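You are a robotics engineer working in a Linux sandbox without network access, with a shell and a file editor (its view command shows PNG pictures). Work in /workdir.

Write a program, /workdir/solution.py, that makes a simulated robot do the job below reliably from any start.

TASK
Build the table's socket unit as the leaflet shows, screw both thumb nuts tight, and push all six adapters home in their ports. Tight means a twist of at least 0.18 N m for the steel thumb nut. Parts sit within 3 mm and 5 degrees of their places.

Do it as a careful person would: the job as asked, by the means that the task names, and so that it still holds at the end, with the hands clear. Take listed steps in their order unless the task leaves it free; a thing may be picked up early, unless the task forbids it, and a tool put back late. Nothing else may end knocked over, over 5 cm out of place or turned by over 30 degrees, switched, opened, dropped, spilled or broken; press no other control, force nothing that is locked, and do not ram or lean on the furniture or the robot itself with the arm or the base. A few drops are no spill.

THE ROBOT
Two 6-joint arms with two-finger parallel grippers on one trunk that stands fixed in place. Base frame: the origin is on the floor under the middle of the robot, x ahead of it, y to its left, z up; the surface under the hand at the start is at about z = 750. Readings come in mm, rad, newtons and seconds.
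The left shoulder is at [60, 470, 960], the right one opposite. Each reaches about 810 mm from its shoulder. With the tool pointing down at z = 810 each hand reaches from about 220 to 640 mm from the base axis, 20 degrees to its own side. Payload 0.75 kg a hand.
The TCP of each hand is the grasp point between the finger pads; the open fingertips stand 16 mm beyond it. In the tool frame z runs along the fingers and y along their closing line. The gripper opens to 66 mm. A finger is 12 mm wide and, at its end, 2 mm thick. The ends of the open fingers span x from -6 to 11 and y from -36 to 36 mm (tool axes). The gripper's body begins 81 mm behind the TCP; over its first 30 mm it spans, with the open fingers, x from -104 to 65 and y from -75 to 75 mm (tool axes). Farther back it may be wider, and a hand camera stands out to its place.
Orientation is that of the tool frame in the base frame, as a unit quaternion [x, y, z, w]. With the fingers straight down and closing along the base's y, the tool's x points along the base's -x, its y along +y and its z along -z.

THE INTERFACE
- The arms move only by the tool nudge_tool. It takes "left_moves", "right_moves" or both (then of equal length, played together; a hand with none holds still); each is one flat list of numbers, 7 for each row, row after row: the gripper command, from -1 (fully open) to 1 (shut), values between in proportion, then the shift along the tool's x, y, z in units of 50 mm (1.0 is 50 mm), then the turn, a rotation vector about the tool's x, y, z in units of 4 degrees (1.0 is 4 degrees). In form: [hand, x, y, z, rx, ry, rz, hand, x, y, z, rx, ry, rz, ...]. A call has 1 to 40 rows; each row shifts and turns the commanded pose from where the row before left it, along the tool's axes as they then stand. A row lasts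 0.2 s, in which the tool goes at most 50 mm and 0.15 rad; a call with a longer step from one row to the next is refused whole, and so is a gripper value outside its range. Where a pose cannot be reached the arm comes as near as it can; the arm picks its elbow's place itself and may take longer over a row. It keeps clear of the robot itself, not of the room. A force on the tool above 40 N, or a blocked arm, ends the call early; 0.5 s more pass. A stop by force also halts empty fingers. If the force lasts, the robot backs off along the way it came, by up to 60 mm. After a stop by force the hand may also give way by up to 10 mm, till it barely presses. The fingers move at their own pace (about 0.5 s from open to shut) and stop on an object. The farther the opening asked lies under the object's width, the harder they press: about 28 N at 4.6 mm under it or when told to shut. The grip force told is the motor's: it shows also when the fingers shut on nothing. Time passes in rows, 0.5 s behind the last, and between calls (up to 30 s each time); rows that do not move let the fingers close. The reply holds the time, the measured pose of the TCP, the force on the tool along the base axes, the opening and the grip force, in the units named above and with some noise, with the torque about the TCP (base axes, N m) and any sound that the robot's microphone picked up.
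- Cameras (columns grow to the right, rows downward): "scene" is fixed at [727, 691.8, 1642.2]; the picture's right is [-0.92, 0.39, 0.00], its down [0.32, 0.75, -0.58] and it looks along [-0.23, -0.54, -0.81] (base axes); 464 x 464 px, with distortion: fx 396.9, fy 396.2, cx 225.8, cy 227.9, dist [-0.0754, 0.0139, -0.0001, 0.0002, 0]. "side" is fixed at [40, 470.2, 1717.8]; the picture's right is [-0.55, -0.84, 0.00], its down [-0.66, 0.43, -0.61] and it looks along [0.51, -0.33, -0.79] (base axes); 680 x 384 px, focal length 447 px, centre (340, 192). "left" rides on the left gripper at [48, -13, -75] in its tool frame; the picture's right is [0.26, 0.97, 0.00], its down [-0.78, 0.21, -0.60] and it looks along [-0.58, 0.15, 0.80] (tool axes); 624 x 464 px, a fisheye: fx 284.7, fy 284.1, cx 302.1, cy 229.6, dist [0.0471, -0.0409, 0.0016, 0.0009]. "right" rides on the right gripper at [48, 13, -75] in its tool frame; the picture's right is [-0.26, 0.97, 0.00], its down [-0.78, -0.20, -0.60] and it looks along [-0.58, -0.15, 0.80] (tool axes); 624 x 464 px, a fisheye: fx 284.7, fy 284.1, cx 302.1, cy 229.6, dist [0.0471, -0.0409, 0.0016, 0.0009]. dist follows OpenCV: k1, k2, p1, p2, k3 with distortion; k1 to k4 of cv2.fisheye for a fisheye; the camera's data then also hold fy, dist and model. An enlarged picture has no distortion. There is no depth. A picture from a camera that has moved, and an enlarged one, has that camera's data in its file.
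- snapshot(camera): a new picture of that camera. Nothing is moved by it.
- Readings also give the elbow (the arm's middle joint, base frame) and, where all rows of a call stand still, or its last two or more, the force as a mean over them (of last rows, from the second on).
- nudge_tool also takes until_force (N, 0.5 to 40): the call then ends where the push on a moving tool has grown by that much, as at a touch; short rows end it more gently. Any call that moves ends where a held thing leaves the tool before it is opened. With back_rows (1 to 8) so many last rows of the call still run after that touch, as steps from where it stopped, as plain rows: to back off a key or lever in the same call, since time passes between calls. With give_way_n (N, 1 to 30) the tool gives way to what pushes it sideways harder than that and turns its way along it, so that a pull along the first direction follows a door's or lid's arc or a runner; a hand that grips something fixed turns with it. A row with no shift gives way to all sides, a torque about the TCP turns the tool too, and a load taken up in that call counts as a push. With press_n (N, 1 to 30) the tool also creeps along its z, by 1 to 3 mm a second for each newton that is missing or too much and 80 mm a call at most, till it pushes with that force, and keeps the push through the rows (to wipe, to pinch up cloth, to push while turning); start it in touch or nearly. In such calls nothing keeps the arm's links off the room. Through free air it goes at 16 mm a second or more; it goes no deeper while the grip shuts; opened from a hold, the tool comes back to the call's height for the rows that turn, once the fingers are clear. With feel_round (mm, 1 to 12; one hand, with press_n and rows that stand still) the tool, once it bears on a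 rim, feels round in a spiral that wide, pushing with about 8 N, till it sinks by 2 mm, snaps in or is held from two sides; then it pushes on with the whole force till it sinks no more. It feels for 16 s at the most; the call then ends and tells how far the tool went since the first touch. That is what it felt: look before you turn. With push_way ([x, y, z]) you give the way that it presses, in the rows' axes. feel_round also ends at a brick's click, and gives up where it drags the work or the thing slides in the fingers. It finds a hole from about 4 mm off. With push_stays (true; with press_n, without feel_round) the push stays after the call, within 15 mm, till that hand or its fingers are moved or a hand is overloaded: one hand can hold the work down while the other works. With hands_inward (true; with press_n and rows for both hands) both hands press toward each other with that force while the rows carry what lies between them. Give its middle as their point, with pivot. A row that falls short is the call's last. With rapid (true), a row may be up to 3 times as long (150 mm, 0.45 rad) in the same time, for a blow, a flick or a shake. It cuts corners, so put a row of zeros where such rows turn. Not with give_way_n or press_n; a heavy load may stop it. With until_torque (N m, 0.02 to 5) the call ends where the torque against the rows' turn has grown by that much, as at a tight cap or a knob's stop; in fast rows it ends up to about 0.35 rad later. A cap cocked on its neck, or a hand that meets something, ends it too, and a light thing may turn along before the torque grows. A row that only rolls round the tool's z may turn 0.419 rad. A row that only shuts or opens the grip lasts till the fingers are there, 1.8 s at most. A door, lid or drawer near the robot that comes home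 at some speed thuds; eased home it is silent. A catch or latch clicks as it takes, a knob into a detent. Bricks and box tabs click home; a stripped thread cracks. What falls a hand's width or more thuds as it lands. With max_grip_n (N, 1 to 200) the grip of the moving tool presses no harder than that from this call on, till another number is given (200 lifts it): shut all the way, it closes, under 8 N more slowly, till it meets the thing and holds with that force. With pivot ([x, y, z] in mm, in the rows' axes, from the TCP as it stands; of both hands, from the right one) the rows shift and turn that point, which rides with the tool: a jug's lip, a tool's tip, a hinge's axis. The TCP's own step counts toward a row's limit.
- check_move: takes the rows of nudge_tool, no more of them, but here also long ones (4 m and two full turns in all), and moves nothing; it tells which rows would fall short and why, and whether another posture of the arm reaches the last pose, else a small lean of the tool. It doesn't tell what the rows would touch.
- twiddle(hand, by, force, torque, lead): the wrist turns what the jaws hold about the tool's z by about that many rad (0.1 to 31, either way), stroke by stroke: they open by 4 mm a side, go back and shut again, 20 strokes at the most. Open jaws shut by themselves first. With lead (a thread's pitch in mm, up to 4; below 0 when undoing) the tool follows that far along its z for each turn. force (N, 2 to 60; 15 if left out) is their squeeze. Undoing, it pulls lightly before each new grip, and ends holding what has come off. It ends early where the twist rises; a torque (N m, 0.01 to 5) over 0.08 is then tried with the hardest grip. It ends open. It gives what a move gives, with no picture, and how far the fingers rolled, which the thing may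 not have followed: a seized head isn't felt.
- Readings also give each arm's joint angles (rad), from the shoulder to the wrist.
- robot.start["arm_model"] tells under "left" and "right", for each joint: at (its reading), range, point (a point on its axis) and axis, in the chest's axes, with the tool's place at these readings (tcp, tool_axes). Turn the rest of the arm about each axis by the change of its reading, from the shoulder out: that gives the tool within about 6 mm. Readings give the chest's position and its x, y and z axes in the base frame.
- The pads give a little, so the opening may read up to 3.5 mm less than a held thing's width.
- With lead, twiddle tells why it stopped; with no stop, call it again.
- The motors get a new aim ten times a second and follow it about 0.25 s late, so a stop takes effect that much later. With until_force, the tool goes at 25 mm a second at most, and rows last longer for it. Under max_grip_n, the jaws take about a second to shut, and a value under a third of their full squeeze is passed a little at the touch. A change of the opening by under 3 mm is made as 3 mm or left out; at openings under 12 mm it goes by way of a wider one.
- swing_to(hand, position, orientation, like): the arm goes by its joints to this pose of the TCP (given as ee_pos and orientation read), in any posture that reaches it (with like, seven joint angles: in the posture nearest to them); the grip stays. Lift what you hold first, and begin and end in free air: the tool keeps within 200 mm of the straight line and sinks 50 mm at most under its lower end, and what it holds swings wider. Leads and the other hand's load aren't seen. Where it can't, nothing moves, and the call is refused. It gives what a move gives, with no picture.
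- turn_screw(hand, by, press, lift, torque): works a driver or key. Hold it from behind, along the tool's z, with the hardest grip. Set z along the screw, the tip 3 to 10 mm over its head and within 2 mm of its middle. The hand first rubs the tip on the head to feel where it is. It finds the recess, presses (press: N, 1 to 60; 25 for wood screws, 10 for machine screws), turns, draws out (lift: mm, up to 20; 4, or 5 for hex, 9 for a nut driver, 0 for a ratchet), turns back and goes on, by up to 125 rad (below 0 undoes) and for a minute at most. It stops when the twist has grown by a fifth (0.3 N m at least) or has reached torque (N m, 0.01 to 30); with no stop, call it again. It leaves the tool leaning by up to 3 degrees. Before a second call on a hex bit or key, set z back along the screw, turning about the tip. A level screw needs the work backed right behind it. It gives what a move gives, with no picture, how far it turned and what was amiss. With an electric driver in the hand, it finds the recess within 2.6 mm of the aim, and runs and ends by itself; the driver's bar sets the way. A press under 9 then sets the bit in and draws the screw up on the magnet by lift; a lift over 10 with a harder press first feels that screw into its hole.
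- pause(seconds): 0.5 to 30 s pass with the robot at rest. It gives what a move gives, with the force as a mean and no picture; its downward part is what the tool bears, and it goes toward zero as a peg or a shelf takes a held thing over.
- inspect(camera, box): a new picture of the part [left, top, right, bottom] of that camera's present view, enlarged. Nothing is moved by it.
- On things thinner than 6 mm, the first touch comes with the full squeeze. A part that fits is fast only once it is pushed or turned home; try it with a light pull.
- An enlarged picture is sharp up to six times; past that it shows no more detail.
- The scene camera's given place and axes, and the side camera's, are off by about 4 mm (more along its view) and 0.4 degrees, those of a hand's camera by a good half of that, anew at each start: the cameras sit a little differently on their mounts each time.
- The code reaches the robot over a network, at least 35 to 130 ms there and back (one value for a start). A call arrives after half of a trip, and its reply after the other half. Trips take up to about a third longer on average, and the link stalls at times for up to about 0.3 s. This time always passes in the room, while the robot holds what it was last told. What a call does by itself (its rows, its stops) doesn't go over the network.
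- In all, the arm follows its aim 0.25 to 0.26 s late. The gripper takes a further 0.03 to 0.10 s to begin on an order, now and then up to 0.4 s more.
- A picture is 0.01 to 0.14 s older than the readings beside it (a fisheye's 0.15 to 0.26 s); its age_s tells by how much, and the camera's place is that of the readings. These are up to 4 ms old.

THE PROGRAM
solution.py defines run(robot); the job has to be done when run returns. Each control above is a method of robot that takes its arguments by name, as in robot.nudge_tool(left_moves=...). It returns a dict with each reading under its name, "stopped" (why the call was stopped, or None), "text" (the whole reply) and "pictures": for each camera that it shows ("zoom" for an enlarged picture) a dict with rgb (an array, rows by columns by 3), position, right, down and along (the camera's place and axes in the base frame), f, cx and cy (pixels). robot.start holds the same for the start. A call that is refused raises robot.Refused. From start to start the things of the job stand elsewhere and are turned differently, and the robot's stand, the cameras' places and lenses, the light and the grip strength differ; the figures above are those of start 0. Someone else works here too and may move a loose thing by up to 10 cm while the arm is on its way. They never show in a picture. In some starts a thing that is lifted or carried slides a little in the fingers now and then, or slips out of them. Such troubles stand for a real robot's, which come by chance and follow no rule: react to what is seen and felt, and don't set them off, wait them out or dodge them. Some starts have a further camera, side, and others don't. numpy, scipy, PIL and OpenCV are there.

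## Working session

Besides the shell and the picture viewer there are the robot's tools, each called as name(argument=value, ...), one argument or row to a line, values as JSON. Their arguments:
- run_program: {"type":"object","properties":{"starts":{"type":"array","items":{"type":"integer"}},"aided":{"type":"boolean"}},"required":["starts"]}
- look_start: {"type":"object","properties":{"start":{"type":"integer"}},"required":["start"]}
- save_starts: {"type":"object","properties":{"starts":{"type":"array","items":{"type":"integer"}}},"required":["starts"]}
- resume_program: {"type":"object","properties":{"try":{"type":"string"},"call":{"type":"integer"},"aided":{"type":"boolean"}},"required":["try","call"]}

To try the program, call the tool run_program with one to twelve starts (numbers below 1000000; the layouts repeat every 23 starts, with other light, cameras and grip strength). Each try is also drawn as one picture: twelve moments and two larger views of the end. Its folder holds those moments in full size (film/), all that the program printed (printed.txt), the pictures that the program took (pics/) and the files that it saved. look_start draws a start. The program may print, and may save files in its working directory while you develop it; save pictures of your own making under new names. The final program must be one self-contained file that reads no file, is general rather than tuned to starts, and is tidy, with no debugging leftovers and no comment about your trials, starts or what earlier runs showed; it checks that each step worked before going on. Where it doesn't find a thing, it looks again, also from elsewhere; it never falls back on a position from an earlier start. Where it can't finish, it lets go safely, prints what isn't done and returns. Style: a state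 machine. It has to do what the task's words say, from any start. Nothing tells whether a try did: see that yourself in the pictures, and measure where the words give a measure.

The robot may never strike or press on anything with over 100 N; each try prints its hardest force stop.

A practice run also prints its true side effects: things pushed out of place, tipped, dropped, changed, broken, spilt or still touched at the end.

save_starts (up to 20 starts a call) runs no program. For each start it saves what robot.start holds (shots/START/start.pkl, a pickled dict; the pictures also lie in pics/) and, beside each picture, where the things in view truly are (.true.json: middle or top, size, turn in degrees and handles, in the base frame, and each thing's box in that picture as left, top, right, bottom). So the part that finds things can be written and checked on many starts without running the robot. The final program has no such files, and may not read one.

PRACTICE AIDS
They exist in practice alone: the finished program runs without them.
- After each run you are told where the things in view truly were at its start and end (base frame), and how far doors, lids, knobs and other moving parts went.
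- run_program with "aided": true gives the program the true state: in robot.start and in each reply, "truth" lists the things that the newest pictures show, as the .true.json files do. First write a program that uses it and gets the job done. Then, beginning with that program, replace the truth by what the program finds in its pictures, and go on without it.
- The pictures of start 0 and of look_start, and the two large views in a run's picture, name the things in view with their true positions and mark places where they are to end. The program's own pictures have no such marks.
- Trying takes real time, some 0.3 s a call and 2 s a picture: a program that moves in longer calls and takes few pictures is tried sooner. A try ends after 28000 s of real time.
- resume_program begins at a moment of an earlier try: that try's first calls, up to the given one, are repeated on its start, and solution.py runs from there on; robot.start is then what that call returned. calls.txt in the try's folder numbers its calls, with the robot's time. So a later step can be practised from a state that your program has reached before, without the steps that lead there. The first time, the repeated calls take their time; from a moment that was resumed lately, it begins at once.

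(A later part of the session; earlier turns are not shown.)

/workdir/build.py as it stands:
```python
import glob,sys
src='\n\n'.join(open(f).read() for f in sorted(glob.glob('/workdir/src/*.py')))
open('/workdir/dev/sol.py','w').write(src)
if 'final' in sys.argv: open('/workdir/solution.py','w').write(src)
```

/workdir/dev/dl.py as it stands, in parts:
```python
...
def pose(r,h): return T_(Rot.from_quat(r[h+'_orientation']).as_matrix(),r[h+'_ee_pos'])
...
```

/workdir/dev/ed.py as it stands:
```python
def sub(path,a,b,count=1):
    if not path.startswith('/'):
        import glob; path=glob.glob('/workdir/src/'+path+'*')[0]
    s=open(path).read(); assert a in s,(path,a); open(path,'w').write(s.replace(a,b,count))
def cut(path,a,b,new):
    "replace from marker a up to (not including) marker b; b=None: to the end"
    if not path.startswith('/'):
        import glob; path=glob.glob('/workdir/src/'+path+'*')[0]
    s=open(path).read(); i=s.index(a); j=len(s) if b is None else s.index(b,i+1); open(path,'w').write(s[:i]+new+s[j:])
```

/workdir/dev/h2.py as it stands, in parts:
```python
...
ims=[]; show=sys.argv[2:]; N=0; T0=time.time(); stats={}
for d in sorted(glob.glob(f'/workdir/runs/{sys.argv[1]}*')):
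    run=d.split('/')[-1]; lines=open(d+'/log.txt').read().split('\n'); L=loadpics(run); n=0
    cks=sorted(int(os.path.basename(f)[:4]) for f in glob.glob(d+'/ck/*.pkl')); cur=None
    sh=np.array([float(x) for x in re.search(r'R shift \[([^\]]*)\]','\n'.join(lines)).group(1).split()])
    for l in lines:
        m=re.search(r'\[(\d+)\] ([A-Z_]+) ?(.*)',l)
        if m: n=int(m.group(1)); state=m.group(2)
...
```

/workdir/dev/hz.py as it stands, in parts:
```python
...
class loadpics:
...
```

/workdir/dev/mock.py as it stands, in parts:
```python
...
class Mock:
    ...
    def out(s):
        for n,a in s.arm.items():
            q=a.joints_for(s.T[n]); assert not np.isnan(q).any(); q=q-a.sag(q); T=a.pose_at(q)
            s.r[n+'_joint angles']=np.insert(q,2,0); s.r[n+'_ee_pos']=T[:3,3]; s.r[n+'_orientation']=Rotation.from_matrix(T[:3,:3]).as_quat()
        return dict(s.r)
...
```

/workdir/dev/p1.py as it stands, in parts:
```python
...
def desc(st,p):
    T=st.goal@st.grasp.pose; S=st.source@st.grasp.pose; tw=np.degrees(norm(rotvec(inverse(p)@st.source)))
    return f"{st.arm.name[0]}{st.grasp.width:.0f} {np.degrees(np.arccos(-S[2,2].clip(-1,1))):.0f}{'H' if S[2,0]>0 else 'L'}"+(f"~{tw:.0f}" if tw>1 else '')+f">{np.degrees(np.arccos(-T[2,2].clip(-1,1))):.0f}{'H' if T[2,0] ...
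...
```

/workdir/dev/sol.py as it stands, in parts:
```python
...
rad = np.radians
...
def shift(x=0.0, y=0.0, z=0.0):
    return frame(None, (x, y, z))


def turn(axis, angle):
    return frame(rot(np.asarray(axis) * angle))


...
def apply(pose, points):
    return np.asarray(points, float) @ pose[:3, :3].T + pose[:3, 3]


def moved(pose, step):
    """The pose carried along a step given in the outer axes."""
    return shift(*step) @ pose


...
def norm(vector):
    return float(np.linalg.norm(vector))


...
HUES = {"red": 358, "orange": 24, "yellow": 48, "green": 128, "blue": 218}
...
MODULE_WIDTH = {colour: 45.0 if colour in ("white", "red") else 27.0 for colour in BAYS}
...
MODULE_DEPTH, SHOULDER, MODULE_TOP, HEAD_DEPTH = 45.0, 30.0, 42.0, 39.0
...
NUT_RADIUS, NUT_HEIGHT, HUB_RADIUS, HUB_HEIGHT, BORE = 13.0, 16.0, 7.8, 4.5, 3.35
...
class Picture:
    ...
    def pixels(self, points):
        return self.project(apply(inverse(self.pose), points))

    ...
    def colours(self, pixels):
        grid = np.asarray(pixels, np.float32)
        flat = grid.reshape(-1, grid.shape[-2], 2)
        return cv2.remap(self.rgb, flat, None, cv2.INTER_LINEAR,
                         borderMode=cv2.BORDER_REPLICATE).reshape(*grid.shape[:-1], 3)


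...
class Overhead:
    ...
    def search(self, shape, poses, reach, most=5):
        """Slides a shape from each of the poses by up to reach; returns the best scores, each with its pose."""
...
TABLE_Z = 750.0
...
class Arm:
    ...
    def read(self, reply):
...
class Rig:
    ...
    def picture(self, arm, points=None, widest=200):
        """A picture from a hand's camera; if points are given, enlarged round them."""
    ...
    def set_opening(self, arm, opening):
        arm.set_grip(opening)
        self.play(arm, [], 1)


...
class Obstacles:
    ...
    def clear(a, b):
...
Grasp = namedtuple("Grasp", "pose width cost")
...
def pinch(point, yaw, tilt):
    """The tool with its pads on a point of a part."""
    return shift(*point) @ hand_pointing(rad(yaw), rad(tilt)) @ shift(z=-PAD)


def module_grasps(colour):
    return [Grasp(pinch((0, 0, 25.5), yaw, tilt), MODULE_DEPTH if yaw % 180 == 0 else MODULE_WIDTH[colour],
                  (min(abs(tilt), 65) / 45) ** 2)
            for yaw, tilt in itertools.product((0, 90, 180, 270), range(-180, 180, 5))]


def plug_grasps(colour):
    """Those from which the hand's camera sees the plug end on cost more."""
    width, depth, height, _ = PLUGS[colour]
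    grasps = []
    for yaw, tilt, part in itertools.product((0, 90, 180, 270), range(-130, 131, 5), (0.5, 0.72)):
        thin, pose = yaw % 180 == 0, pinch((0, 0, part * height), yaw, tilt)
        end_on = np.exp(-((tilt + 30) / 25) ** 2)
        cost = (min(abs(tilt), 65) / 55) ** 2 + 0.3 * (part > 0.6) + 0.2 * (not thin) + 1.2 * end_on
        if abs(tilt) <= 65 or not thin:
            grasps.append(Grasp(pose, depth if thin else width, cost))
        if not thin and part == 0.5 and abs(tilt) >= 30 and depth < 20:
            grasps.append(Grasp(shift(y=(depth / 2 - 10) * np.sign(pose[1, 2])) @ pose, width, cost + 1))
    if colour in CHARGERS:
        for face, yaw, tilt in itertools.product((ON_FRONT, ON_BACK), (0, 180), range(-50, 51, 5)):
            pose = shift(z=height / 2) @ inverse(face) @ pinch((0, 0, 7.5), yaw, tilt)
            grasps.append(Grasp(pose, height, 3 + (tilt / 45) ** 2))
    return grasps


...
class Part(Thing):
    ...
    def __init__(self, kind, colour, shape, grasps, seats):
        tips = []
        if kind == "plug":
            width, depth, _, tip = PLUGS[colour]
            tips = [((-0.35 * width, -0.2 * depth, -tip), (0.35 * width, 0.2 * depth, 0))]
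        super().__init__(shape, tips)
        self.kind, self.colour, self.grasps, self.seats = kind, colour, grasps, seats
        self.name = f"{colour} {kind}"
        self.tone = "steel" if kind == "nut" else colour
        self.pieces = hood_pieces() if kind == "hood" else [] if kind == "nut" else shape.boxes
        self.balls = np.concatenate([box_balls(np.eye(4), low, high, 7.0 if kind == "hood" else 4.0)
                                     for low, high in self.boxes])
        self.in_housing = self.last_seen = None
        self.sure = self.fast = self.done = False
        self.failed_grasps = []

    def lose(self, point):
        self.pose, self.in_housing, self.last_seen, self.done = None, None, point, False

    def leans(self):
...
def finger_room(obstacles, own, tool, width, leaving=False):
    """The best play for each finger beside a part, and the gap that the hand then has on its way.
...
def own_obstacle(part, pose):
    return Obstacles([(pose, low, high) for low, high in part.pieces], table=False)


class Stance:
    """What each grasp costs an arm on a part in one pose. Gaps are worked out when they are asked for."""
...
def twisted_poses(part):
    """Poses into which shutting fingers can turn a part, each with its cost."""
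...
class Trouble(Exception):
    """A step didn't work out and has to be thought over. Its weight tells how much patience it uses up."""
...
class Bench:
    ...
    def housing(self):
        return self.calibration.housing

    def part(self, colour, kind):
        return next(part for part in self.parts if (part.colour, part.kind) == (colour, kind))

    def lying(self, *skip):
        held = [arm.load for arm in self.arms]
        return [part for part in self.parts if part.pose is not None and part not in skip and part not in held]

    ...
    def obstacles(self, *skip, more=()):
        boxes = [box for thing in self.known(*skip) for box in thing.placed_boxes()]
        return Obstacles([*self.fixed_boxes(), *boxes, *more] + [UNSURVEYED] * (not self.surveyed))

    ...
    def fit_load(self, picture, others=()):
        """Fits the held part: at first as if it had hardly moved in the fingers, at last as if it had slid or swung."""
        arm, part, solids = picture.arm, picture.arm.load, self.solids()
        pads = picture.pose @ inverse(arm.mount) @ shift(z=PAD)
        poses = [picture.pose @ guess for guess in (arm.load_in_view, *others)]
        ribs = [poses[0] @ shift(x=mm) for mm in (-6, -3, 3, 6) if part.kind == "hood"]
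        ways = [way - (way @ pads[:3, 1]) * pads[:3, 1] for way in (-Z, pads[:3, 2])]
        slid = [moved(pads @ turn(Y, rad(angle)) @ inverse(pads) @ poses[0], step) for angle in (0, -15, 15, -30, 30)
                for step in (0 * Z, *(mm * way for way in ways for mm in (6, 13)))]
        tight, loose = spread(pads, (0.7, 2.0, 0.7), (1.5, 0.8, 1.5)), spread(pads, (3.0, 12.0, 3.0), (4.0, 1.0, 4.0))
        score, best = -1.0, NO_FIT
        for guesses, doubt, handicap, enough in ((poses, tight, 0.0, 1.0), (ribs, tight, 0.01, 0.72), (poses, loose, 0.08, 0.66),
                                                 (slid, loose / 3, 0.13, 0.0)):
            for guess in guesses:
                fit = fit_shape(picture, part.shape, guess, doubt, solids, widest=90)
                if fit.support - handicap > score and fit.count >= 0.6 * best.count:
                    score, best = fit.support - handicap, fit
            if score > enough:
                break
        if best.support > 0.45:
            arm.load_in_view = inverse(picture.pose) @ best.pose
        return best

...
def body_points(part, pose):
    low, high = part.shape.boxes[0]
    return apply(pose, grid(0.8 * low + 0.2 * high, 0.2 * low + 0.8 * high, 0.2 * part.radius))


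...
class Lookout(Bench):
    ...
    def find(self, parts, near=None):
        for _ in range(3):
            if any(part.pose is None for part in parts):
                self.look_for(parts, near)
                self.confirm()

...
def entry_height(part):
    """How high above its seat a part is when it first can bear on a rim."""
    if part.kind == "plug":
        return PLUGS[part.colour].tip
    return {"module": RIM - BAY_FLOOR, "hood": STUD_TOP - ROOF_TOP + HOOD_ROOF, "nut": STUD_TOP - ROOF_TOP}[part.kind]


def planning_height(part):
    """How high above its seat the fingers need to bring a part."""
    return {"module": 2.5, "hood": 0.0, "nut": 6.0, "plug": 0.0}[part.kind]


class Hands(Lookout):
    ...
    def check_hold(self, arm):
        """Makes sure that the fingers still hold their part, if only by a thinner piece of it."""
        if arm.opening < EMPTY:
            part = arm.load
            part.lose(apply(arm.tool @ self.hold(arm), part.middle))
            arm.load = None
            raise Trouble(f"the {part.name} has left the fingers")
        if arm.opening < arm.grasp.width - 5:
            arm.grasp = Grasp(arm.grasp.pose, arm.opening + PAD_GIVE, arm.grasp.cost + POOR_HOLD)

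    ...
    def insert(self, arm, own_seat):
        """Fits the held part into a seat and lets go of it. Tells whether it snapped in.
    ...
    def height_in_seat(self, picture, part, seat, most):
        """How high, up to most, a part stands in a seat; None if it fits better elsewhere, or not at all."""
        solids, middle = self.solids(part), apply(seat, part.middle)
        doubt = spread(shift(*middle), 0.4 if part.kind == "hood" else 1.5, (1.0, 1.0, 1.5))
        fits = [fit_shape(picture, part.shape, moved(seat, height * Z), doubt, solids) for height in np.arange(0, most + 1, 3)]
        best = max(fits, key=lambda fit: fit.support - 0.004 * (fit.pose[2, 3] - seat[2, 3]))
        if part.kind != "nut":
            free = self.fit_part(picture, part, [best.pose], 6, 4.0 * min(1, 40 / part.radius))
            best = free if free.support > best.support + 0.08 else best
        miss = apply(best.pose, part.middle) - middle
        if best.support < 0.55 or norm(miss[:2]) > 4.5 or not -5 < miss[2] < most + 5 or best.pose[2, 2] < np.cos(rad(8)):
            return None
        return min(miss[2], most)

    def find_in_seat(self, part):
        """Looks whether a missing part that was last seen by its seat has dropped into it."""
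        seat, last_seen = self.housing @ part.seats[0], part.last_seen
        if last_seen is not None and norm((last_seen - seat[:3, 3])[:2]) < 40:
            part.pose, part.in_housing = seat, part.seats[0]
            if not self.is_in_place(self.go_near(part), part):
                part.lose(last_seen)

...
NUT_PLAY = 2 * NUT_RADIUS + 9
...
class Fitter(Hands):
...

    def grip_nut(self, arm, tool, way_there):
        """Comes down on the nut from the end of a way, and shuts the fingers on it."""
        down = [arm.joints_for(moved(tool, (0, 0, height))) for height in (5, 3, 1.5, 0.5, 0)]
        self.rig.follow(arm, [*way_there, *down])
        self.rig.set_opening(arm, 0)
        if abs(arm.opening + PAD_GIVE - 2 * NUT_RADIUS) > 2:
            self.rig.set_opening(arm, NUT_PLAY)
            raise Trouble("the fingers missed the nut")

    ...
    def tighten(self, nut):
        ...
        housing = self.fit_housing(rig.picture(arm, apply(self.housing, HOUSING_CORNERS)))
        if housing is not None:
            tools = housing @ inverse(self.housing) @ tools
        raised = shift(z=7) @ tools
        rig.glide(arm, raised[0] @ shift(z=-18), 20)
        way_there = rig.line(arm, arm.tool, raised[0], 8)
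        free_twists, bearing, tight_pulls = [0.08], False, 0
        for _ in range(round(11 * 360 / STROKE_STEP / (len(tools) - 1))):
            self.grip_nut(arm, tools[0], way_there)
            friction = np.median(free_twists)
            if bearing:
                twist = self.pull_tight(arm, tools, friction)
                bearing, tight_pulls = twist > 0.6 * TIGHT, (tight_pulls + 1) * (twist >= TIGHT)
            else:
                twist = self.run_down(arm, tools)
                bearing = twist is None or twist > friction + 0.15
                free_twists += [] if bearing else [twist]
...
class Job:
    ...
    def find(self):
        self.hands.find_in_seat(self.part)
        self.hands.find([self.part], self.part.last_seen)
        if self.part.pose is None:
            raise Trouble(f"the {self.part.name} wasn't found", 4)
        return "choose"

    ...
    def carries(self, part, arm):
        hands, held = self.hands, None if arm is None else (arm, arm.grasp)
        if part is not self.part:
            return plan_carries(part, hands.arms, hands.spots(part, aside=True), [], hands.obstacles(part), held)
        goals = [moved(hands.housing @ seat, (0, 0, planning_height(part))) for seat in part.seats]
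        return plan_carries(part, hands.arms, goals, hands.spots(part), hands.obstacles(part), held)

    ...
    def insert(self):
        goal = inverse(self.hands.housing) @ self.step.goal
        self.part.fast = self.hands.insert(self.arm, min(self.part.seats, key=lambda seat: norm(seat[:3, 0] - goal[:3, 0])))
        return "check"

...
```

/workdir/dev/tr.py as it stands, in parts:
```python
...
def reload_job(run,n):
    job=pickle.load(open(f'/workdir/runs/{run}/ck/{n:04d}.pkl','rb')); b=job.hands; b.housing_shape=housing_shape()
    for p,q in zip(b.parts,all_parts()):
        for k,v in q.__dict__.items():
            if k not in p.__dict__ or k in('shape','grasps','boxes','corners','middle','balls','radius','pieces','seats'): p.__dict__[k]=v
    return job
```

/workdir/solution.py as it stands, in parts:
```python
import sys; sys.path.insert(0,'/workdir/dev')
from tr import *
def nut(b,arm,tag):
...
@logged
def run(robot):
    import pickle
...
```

View /workdir/v/m.png

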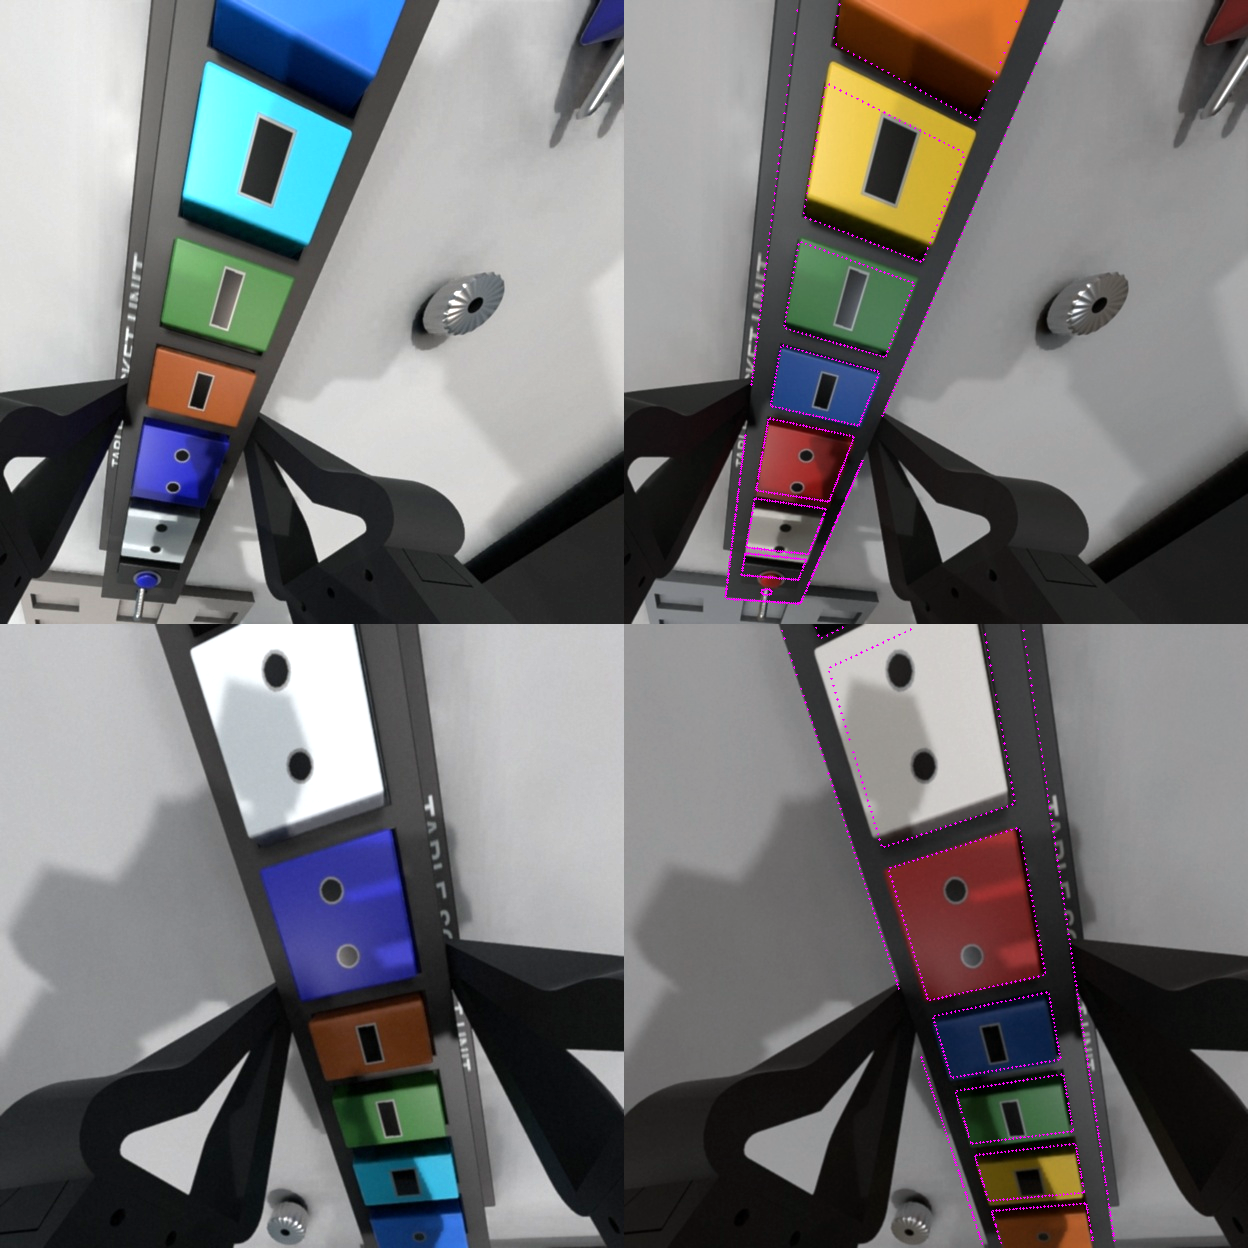

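```bash
cd /workdir; cat > /tmp/e2.py <<'EOF'
import sys; sys.path.insert(0,'/workdir/dev')
from ed import *
sub('70','''        ribs = [poses[0] @ shift(x=mm) for mm in (-6, -3, 3, 6) if part.kind == "hood"]
''','''        ribs_show = part.kind == "hood" and poses[0][2, 3] > TABLE_Z + 35
        ribs = [poses[0] @ shift(x=mm) for mm in (-6, -3, 3, 6) if ribs_show]
''')
sub('70','(poses, loose, 0.08, 0.66)','(poses, loose, 0.1, 0.66)')
sub('70','loose / 3, 0.13','loose / 3, 0.22')
EOF
python3 /tmp/e2.py; python3 build.py; cd dev; cat > h4.py <<'EOF'
"height_in_seat on CHECK pictures (positives) and on the pictures of the check before (negatives)"
from tr import *
import re
pos={}; neg={}
for d in sorted(glob.glob(f'/workdir/runs/{sys.argv[1]}*')):
    run=d.split('/')[-1]; lines=open(d+'/log.txt').read().split('\n'); L=loadpics(run); n=0
    cks=sorted(int(os.path.basename(f)[:4]) for f in glob.glob(d+'/ck/*.pkl')); cur=None
    for l in lines:
        m=re.search(r'\[(\d+)\] ([A-Z_]+) ?(.*)',l)
        if m: n=int(m.group(1)); state=m.group(2)
        m=re.search(r'#(\d+) (\w+ \w+) sup ([\d.]+) n (\d+).*TRUE [a-z ]+\[([^\]]*)\] y(\S+) t(\S+)',l)
        if not m or state not in('CHECK','REVIEW'): continue
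        i=int(m.group(1)); P=L[i]; c=min([c for c in cks if c>n]+[cks[-1]])
        job=reload_job(run,c); b=job.hands; part=b.part(*m.group(2).split()); H=L[i-1].fits[0][1] if L[i-1].fits else b.housing
        seat=H@part.seats[0]; most=entry_height(part) if part.kind in('nut','plug') else 0
        sups=[]; f0=sol.fit_shape
        def spyfit(*a,**k): f=f0(*a,**k); sups.append(f.support); return f
        sol.fit_shape=spyfit; h=b.height_in_seat(P,part,seat,most); k=int(most//3)+1
        tz=float(m.group(5).split(',')[2]); home={'module':779,'hood':783,'nut':801}.get(part.kind) or {'white':811.5,'red':811.5,'blue':815.5,'green':820.5,'yellow':813.5,'orange':811}[part.colour]
        pos.setdefault(part.tone if part.tone not in HUES else part.kind,[]).append(max(sups[:k]))
        if h is None or abs(h-(tz-home))>2.5 or max(sups[:k])<0.62: print(run[-2:],i,part.name,'h',h and round(h,1),'true',tz-home,'t',m.group(7),'seated %.2f free %.2f'%(max(sups[:k]),max(sups[k:]+[0])))
        nx=b.parts[b.parts.index(part)+1] if part is not b.parts[-1] else None
        if nx is not None and nx.in_housing is None and state=='CHECK' and nx.kind!='hood':
            sups.clear(); most=entry_height(nx) if nx.kind in('nut','plug') else 0; h=b.height_in_seat(L[i-1],nx,H@nx.seats[0],most); neg.setdefault(nx.tone if nx.tone not in HUES else nx.kind,[]).append(max(sups))
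            if h is not None: print('   FALSE',run[-2:],i-1,nx.name,round(h,1),'%.2f'%max(sups))
        sol.fit_shape=f0
for D in(pos,neg): print({k:(len(v),np.percentile(v,[0,10,50,90,100]).round(2).tolist()) for k,v in D.items()})
EOF
time python3 h4.py 026
```

```text
   FALSE 81 72 white module 0 0.85
   FALSE 81 159 white plug 1.0 0.66
81 196 blue plug h -0.3 true 0.5 t 1 seated 0.59 free 0.81
81 212 green plug h -0.2 true -0.5 t 0 seated 0.57 free 0.58
81 236 green plug h 0.2 true -0.5 t 0 seated 0.62 free 0.59
   FALSE 82 87 white module 0 0.85
   FALSE 84 60 white module -1.9 0.83
   FALSE 85 83 white module 0 0.86
   FALSE 85 148 right nut -0.5 0.73
   FALSE 85 174 right nut 2.5 0.73
   FALSE 85 197 left nut 1.4 0.61
   FALSE 85 214 white plug -0.9 0.63
   FALSE 86 76 white module 0 0.85
   FALSE 86 178 right nut 12.3 0.73
   FALSE 86 200 white plug 19 0.81
   FALSE 86 203 white plug 15.2 0.72
86 234 blue plug h -0.3 true -0.5 t 0 seated 0.61 free 0.57
86 242 green plug h -0.0 true 0.5 t 1 seated 0.61 free 0.61
   FALSE 87 77 white module 0 0.86
   FALSE 87 152 right nut 12.3 0.65
   FALSE 88 63 white module 0 0.85
   FALSE 88 185 left nut 2.0 0.61
   FALSE 89 70 white module 0 0.69
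   FALSE 90 80 white module 0 0.85
90 153 grey hood h None true 0.0 t 0 seated 0.79 free 0.89
   FALSE 90 152 right nut 17.1 0.64
90 165 grey hood h -0.3 true -4.0 t 0 seated 0.89 free 0.76
   FALSE 91 74 white module -0.5 0.82
{'black': (11, [0.83, 0.84, 0.9, 0.92, 0.94]), 'white': (15, [0.77, 0.81, 0.92, 0.96, 0.96]), 'module': (45, [0.74, 0.79, 0.86, 0.91, 0.95]), 'grey': (10, [0.79, 0.8, 0.87, 0.9, 0.9]), 'steel': (21, [0.72, 0.77, 0.82, 0.88, 0.91]), 'plug': (21, [0.57, 0.61, 0.82, 0.88, 0.9])}
{'white': (20, [0.38, 0.61, 0.76, 0.86, 0.86]), 'module': (49, [0.09, 0.12, 0.18, 0.3, 0.34]), 'steel': (22, [0.0, 0.0, 0.0, 0.72, 0.73]), 'plug': (11, [0.13, 0.18, 0.22, 0.26, 0.35])}
real	1m23.323s
user	1m20.324s
sys	0m1.567s
```

```bash
cd /workdir; cat > /tmp/e3.py <<'EOF'
import sys; sys.path.insert(0,'/workdir/dev')
from ed import *
sub('80','''        miss = apply(best.pose, part.middle) - middle
        if best.support < 0.55 or norm(miss[:2]) > 4.5 or not -5 < miss[2] < most + 5 or best.pose[2, 2] < np.cos(rad(8)):
            return None
        return min(miss[2], most)
''','''        miss = apply(best.pose, part.middle) - middle
        too_dark = part.tone == "white" and picture.colours(picture.pixels(body_points(part, best.pose))[None]).mean() < 0.45
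        astray = norm(miss[:2]) > 4.5 or not -5 < miss[2] < most + 5 or best.pose[2, 2] < np.cos(rad(8))
        return None if best.support < 0.52 or too_dark or astray else min(miss[2], most)
''')
sub('80','''        if last_seen is not None and norm((last_seen - seat[:3, 3])[:2]) < 40:
''','''        if part.pose is None and last_seen is not None and norm((last_seen - seat[:3, 3])[:2]) < 40:
''')
sub('80','''            arm.load = None
            raise Trouble(f"the {part.name} has left''','''            arm.load, part.dropped = None, True
            raise Trouble(f"the {part.name} has left''')
sub('55','self.sure = self.fast = self.done = False','self.sure = self.fast = self.done = self.dropped = False')
sub('55','''        self.pose, self.in_housing, self.last_seen, self.done = None, None, point, False
''','''        self.pose, self.in_housing, self.last_seen = None, None, point
        self.fast = self.done = self.dropped = False
''')
sub('90','''        self.hands.find_in_seat(self.part)
        self.hands.find([self.part], self.part.last_seen)
''','''        if self.part.dropped:
            self.hands.find_in_seat(self.part)
        self.hands.find([self.part], self.part.last_seen)
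        self.hands.find_in_seat(self.part)
''')
sub('85','def grip_nut(self, arm, tool, way_there)','def grip_nut(self, arm, nut, tool, way_there)')
sub('85','self.grip_nut(arm, tools[0]','self.grip_nut(arm, nut, tools[0]')
sub('85','''            self.rig.set_opening(arm, NUT_PLAY)
            raise Trouble("the fingers missed the nut")''','''            if arm.opening < 2 * HUB_RADIUS - 5:
                nut.lose(nut.centre)
            self.rig.set_opening(arm, NUT_PLAY)
            raise Trouble(f"the fingers missed the {nut.name}")''')
EOF
python3 /tmp/e3.py; python3 build.py; cd dev; ls ../runs/026_start83/ck; python3 lg.py 026_start83 '+\] [A-Z]' +TROUBLE '+^R ' +trays | cut -c1-140 | head -50; cat p1.py
```

```text
0115.pkl
0125.pkl
0146.pkl
0155.pkl
0176.pkl
0185.pkl
0205.pkl
0222.pkl
0231.pkl
0251.pkl
0268.pkl
0277.pkl
0320.pkl
0325.pkl
0330.pkl
0335.pkl
0340.pkl
0345.pkl
0350.pkl
0355.pkl
0360.pkl
0365.pkl
0370.pkl
0375.pkl
0377.pkl
== 026_start83
0 [0] CALIBRATE
62.9 [25] SURVEY
67.7 #11 red plug sup 0.92 n 210 moved [-19.6 -23.8 -0.5] [-0.4 0 96.2] T[538 -324 761] y96 t90
67.7 #11 red module sup 0.33 n 200 moved [-5.3 2.7 1.0] [0.7 -0.5 95.3] T[538 -324 761] y96 t90
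67.7 #12 green plug sup 0.61 n 98 moved [3.2 -4.1 -2.0] [-0.4 0.3 90.8] T[605 -245 795] y-90 t0
67.7 #12 green module sup 0.34 n 137 moved [13.8 -3.3 -4.8] [-0.2 -0.1 91.1] T[605 -245 795] y-90 t0
67.7 #12 green plug sup 0.34 n 112 moved [2.2 9.0 13.5] [-0.6 88.6 0.4] T[605 -245 795] y-90 t0
67.7 #12 green module sup 0.28 n 119 moved [-38.8 -21.1 0.5] [0.9 0.9 90.3] T[605 -245 795] y-90 t0
67.7 #13 yellow plug sup 0.80 n 64 moved [0.3 -3.2 2.8] [0.2 -0.1 89.9] T[655 -245 788] y-90 t0
67.7 #13 yellow module sup 0.31 n 126 moved [2.0 -12.8 -4.7] [-0.3 -0.6 -2] T[655 -245 788] y-90 t0
67.7 #13 yellow plug sup 0.70 n 67 moved [0.2 -21.2 24.5] [90.9 0.1 0] T[655 -245 788] y-90 t0
67.7 #13 yellow module sup 0.26 n 114 moved [1.1 7.8 -1.6] [-0.7 -0.3 0.8] T[655 -245 788] y-90 t0
67.7 #14 orange plug sup 0.82 n 90 moved [0.3 -2.1 -1.2] [-0.1 0.2 92] T[605 -155 786] y-90 t0
67.7 #14 orange module sup 0.33 n 68 moved [-16.3 -10.1 -0.0] [0 0 94.6] T[605 -155 786] y-90 t0
67.7 #14 orange plug sup 0.68 n 90 moved [6.0 -33.6 43.9] [68.5 67.9 67.1] T[605 -155 786] y-90 t0
67.7 #14 orange module sup 0.46 n 62 moved [-36.4 -25.4 -0.4] [-0.4 -0.3 85.6] T[605 -155 786] y-90 t0
67.7 #15 orange module sup 0.35 n 132 moved [-27.6 -8.3 -0.8] [0 0.2 -0.8] T[538 -324 761] y96 t90
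67.7 #15 orange module sup 0.37 n 128 moved [-59.9 -28.5 -10.9] [-69.7 69.1 69.1] T[538 -324 761] y96 t90
67.7 #16 grey hood sup 0.84 n 496 moved [-0.5 73.0 -4.0] [0.2 0.2 -89.8] T[665 100 760] y-90 t0
67.7 #16 grey hood sup 0.84 n 497 moved [-0.0 1.4 -1.1] [0.2 0 0] T[665 100 760] y-90 t0
67.7 #17 grey hood sup 0.58 n 590 moved [95 -17.2 -4] [0.7 -4.6 -179.6] T[538 -324 761] y96 t90
67.7 #17 grey hood sup 0.60 n 594 moved [86.9 -0.3 1.2] [-1.6 12.8 179.4] T[655 -245 788] y-90 t0
67.7 #18 black module sup 0.31 n 161 moved [-13.4 28.3 1.5] [-0.3 0.2 27.9] T[605 -245 795] y-90 t0
67.7 #18 black module sup 0.47 n 97 moved [-1.4 -22.1 19.4] [45.5 97.9 98.4] T[605 -245 795] y-90 t0
67.7 #19 black module sup 0.53 n 106 moved [27.5 -5.2 2.2] [-0.2 0.6 90.3] T[655 -245 788] y-90 t0
67.7 #19 black module sup 0.81 n 82 moved [28.8 -22.8 20.2] [68.8 69.3 69.5] T[655 -245 788] y-90 t0
67.7 #20 white plug sup 0.87 n 226 moved [-12.6 -42.1 -3.9] [-0.6 -0.5 128.8] T[455 53 761] y128 t90
67.7 #20 white module sup 0.44 n 138 moved [-15.9 -3.8 -1.1] [-0.1 -0.3 36.7] T[455 53 761] y128 t90
67.7 #20 white plug sup 0.85 n 224 moved [-9.3 -46.9 11.8] [13.9 32.9 124.7] T[455 53 761] y128 t90
67.7 #20 white plug sup 0.63 n 235 moved [14.6 -31.1 2.4] [-0.3 -0.5 37.8] T[455 53 761] y128 t90
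67.7 #20 white module sup 0.45 n 167 moved [-19.2 -29.9 -0.4] [-0.5 -0.8 121.5] T[455 53 761] y128 t90
67.7 #21 right nut sup 0.75 n 103 moved [4.2 -1.3 6.9] [-0.1 -0.1 0.4] T[470 -240 766] y-90 t0
67.7 #22 left nut sup 0.59 n 74 moved [-23.5 -7.2 16.3] [72.1 65.2 65] T[655 -245 788] y-90 t0
67.7 #22 left nut sup 0.45 n 78 moved [-12.0 -8.7 0.1] [-0.2 0.1 -0.3] T[655 -245 788] y-90 t0
80.8 #24 red module sup 0.94 n 144 moved [0.0 -4.2 1.4] [-0.4 0.6 149.6] T[458 159 771] y-30 t0
80.8 #25 blue plug sup 0.94 n 101 moved [0.0 0.1 -1.7] [-0.2 0.1 91.4] T[550 -155 790] y-90 t0
80.8 #25 blue module sup 0.22 n 125 moved [15.7 4.8 0.1] [0.1 -0.1 92.6] T[605 -155 786] y-90 t0
80.8 #26 green plug sup 0.94 n 131 moved [-1.8 1.9 0.6] [-0.4 0.1 91.6] T[605 -245 795] y-90 t0
80.8 #26 green module sup 0.30 n 107 moved [-4.8 -0.3 0.9] [-0.1 0.1 36.7] T[655 -245 788] y-90 t0
80.8 #27 grey hood sup 0.66 n 521 moved [-0.8 -25.9 4.9] [0.2 1.1 89.8] T[665 100 760] y-90 t0
80.8 #27 grey hood sup 0.92 n 329 moved [-1.2 -93.1 1.8] [3 2.7 179.4] T[665 100 760] y-90 t0
80.8 #28 grey hood sup 0.49 n 675 moved [-43.1 -56.9 10.1] [0.2 0.2 -90.6] T[455 53 761] y128 t90
80.8 #29 black module sup 0.39 n 164 moved [1.0 7.6 3.6] [0 -0.4 -0.9] T[458 159 771] y-30 t0
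80.8 #29 black module sup 0.47 n 151 moved [9.9 14.6 -16.2] [69.3 69.2 -68.6] T[458 159 771] y-30 t0
80.8 #30 black module sup 0.75 n 162 moved [2.7 9.9 4.7] [-0.1 0.5 90.4] T[650 350 777] y-90 t0
80.8 #30 black module sup 0.59 n 153 moved [8.6 -14.8 -7.5] [-124.7 4.2 123.7] T[650 350 777] y-90 t0
80.8 #31 white module sup 0.28 n 155 moved [17.1 -22.3 -5.1] [-0.3 -0.2 0] T[436 -52 758] y179 t0
80.8 #31 white module sup 0.35 n 167 moved [15.0 -37.3 17.8] [89.8 0 -0.2] T[436 -52 758] y179 t0
80.8 #32 left nut sup 0.89 n 94 moved [0.8 0.1 -1.0] [0.4 0.2 -2.4] T[436 -52 758] y179 t0
from world import *
from mock import Mock
def desc(st,p):
    T=st.goal@st.grasp.pose; S=st.source@st.grasp.pose; tw=np.degrees(norm(rotvec(inverse(p)@st.source)))
    return f"{st.arm.name[0]}{st.grasp.width:.0f} {np.degrees(np.arccos(-S[2,2].clip(-1,1))):.0f}{'H' if S[2,0]>0 else 'L'}"+(f"~{tw:.0f}" if tw>1 else '')+f">{np.degrees(np.arccos(-T[2,2].clip(-1,1))):.0f}{'H' if T[2,0]>0 else 'L'}"
if __name__=='__main__':
  for i in map(int,sys.argv[1:]):
    b=Bench(Mock(i)); fill(b,i); out=[]; tm=0
    for p in b.parts:
        t=time.time(); up={'nut':8,'plug':0,'module':2.5,'hood':0}[p.kind]
        plan=plan_carries(p,b.arms,[b.housing@s@shift(z=up) for s in p.seats],b.spots(p),b.obstacles(p)); tm=max(tm,time.time()-t)
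        out.append(p.colour[:3]+p.kind[0].upper()+' '+('|'.join(desc(s,q) for s,q in zip(plan,[p.pose]+[s.goal for s in plan])) if plan else 'NONE!!!')); p.pose=b.housing@p.seats[0]
    print(i,int(b.housing[1,3]),'%.1fs'%tm,'; '.join(out),flush=True)Exception ignored on flushing sys.stdout:
BrokenPipeError: [Errno 32] Broken pipe
```

```bash
cd /workdir/dev; cat > p2.py <<'EOF'
"why no plan: p2.py run ck colour kind"
from tr import *
from p1 import desc
job=reload_job(sys.argv[1],int(sys.argv[2])); b=job.hands; p=b.part(sys.argv[3],sys.argv[4])
print('H',fp(b.housing)); print(p.name,fp(p.pose))
for q in b.lying(): print('  ',q.name,q.pose[:3,3].round(),q.in_housing is not None,end=';')
ob=b.obstacles(p)
def show(tag,pose,seated=False,true=None):
    for a in b.arms:
        s=Stance(a,p.grasps,pose,ob,own_obstacle(p,pose if true is None else true),seated); n=np.isfinite(s.costs).sum(); ok=np.nonzero(np.isfinite(s.costs))[0]
        gaps=[finger_room(ob,s.own,s.tools[i],p.grasps[i].width,seated)[1] for i in ok]
        print(tag,a.name,n,[(p.grasps[i].width,round(np.degrees(np.arccos(-s.tools[i,2,2]))),round(g,1)) for i,g in zip(ok,gaps)][:12])
print()
for pose,c in twisted_poses(p): show('pick %.1f'%c,pose,true=p.pose)
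for s in p.seats: show('seat',moved(b.housing@s,(0,0,planning_height(p))),True)
EOF
python3 p2.py 026_start83 268 yellow module 2>&1 | sed 's/np.float64//g'
```

```text
H [579.6 102.  750. ] r[ -0.01  -0.02 -89.98]
yellow module [633.4 527.9 747.5] r[-0.61  1.37 95.39]
   black module [580. 213. 758.] True;   white module [580. 173. 758.] True;   red module [580. 124. 758.] True;   blue module [580.  84. 758.] True;   green module [322.  95. 750.] False;   yellow module [633. 528. 748.] False;   orange module [662. 409. 755.] False;   grey hood [680. 104. 748.] False;   right nut [ 485. -238.  757.] False;   left nut [450. -49. 751.] False;   white plug [459.  50. 761.] False;   red plug [ 541. -324.  760.] False;   blue plug [ 566. -152.  772.] False;   green plug [ 620. -242.  774.] False;   yellow plug [ 670. -242.  775.] False;   orange plug [ 620. -152.  774.] False;
pick 0.0 left 36 [(45.0, 31, (10.0)), (45.0, 26, (10.0)), (45.0, 21, (10.0)), (45.0, 16, (10.0)), (45.0, 11, (10.0)), (45.0, 6, (10.0)), (45.0, 1, (10.0)), (45.0, 4, (10.0)), (45.0, 9, (10.0)), (45.0, 14, (10.0)), (45.0, 19, (10.0)), (45.0, 24, (10.0))]
pick 0.0 right 0 []
pick 0.4 left 42 [(45.0, 16, (9.0)), (45.0, 11, (9.0)), (45.0, 6, (9.0)), (45.0, 1, (9.0)), (45.0, 4, (9.0)), (45.0, 9, (9.0)), (45.0, 14, (9.0)), (45.0, 19, (9.0)), (45.0, 24, (9.0)), (45.0, 29, (9.0)), (45.0, 34, (9.0)), (45.0, 39, (1.0))]
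pick 0.4 right 0 []
pick 0.4 left 38 [(45.0, 46, (4.9)), (45.0, 41, (9.0)), (45.0, 36, (9.0)), (45.0, 31, (9.0)), (45.0, 26, (9.0)), (45.0, 21, (9.0)), (45.0, 16, (9.0)), (45.0, 11, (9.0)), (45.0, 6, (9.0)), (45.0, 1, (9.0)), (45.0, 4, (9.0)), (45.0, 9, (9.0))]
pick 0.4 right 0 []
pick 1.6 left 53 [(45.0, 11, (8.0)), (45.0, 6, (8.0)), (45.0, 1, (8.0)), (45.0, 4, (8.0)), (45.0, 9, (7.0)), (45.0, 14, (7.0)), (45.0, 19, (7.0)), (45.0, 24, (7.0)), (45.0, 29, (7.0)), (45.0, 34, (7.0)), (45.0, 39, (1.2)), (45.0, 44, (-2.1))]
pick 1.6 right 0 []
pick 1.6 left 50 [(45.0, 61, (-33.1)), (45.0, 56, (-20.6)), (45.0, 51, (-7.9)), (45.0, 46, (4.9)), (45.0, 41, (7.0)), (45.0, 36, (7.0)), (45.0, 31, (7.0)), (45.0, 26, (7.0)), (45.0, 21, (7.0)), (45.0, 16, (7.0)), (45.0, 11, (8.0)), (45.0, 6, (8.0))]
pick 1.6 right 0 []
pick 3.6 left 56 [(45.0, 6, (6.0)), (45.0, 1, (6.0)), (45.0, 4, (6.0)), (45.0, 9, (7.0)), (45.0, 14, (7.0)), (45.0, 19, (7.0)), (45.0, 24, (6.0)), (45.0, 29, (6.0)), (45.0, 34, (6.0)), (45.0, 39, (6.0)), (45.0, 44, (6.0)), (45.0, 49, (6.0))]
pick 3.6 right 0 []
pick 3.6 left 54 [(45.0, 61, (-33.1)), (45.0, 56, (-20.6)), (45.0, 51, (-7.9)), (45.0, 46, (4.9)), (45.0, 41, (6.0)), (45.0, 36, (6.0)), (45.0, 31, (6.0)), (45.0, 26, (6.0)), (45.0, 21, (6.0)), (45.0, 16, (6.0)), (45.0, 11, (6.0)), (45.0, 6, (6.0))]
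pick 3.6 right 0 []
seat left 12 [(27.0, 40, (2.3)), (27.0, 45, (2.2)), (27.0, 50, (2.2)), (27.0, 55, (2.3)), (27.0, 60, (-3.1)), (27.0, 65, (-9.1)), (27.0, 65, (-29.1)), (27.0, 60, (-16.9)), (27.0, 55, (-10.2)), (27.0, 50, (-4.8)), (27.0, 45, (2.9)), (27.0, 40, (2.9))]
seat right 0 []
seat left 12 [(27.0, 65, (-29.1)), (27.0, 60, (-16.9)), (27.0, 55, (-10.2)), (27.0, 50, (-4.8)), (27.0, 45, (2.9)), (27.0, 40, (2.9)), (27.0, 40, (2.3)), (27.0, 45, (2.2)), (27.0, 50, (2.2)), (27.0, 55, (2.3)), (27.0, 60, (-3.1)), (27.0, 65, (-9.1))]
seat right 0 []
```

```bash
cd /workdir; cat > /tmp/e4.py <<'EOF'
import sys; sys.path.insert(0,'/workdir/dev')
from ed import *
cut('55','def module_grasps','def plug_grasps','''def module_grasps(colour):
    """By the body; or, where room or reach is short, by the near end of the head."""
    grasps = []
    for yaw, tilt in itertools.product((0, 90, 180, 270), range(-180, 180, 5)):
        lengthwise, cost = yaw % 180 == 0, (min(abs(tilt), 65) / 45) ** 2
        width, length = (MODULE_DEPTH, MODULE_WIDTH[colour])[::1 if lengthwise else -1]
        grasps.append(Grasp(pinch((0, 0, 25.5), yaw, tilt), width, cost))
        if 30 <= abs(tilt) <= 65:
            near = -np.sign(tilt) * (length / 2 - 11.5) * apply(turn(Z, rad(yaw)), X)
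            head = HEAD_DEPTH if lengthwise else width - 4
            grasps.append(Grasp(pinch(near + (0, 0, 33 + 6 * np.cos(rad(tilt)) + 4 * np.sin(rad(abs(tilt)))), yaw, tilt), head, cost + 2))
    return grasps


''')
EOF
python3 /tmp/e4.py; python3 build.py; cd dev; cat >> p2.py <<'EOF'
EOF
cat > p3.py <<'EOF'
"plan all remaining parts from a checkpoint: p3.py run:ck ..."
from tr import *
from p1 import desc
for a in sys.argv[1:]:
    run,ck=a.split(':'); job=reload_job(run,int(ck)); b=job.hands; out=[]; tm=0
    for p in b.parts:
        if p.in_housing is None and p.pose is not None:
            job.part=p; t=time.time(); plan=job.carries(p,None); tm=max(tm,time.time()-t)
            out.append(p.colour[:3]+p.kind[0].upper()+' '+('|'.join(desc(s,q) for s,q in zip(plan,[p.pose]+[s.goal for s in plan])) if plan else 'NONE!!!'))
        p.pose=b.housing@p.seats[0]; p.in_housing=p.seats[0]
    print(a,b.housing[:2,3].round(),'%.1fs'%tm,'; '.join(out),flush=True)
EOF
python3 p3.py 026_start83:115; ls -d ../runs/025* | head -3; for d in ../runs/025*; do echo -n "$(ls $d/ck | tr '\n' ' ')"; done
```

```text
026_start83:115 [580. 103.] 18.4s blaM l27 19L>20L; whiM l45 14H>15H; redM l45 20L>20L; bluM l45 30L~14>30L; greM l45 39L~7>40L; yelM l23 34L>35L; oraM l27 15L>15L|r23 40H>40H; greH l9 43L~32>30L|l59 25L>25L; rigN r26 30H>30H; lefN l26 30H>30H; whiP l36 25L~7>65H; redP r42 1H>0L|l36 40H>50L; bluP r18 50L>40H|l18 35H>55L; greP r21 55L>35H|l21 40H>50L; yelP r19 50L>40H|l19 30H>60L; oraP r16 45L>45L
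../runs/025_start69
../runs/025_start70
../runs/025_start71
0057.pkl 0063.pkl 0066.pkl 0055.pkl 0073.pkl 0105.pkl 0059.pkl 0060.pkl 0057.pkl 0064.pkl 0068.pkl 0088.pkl 
```

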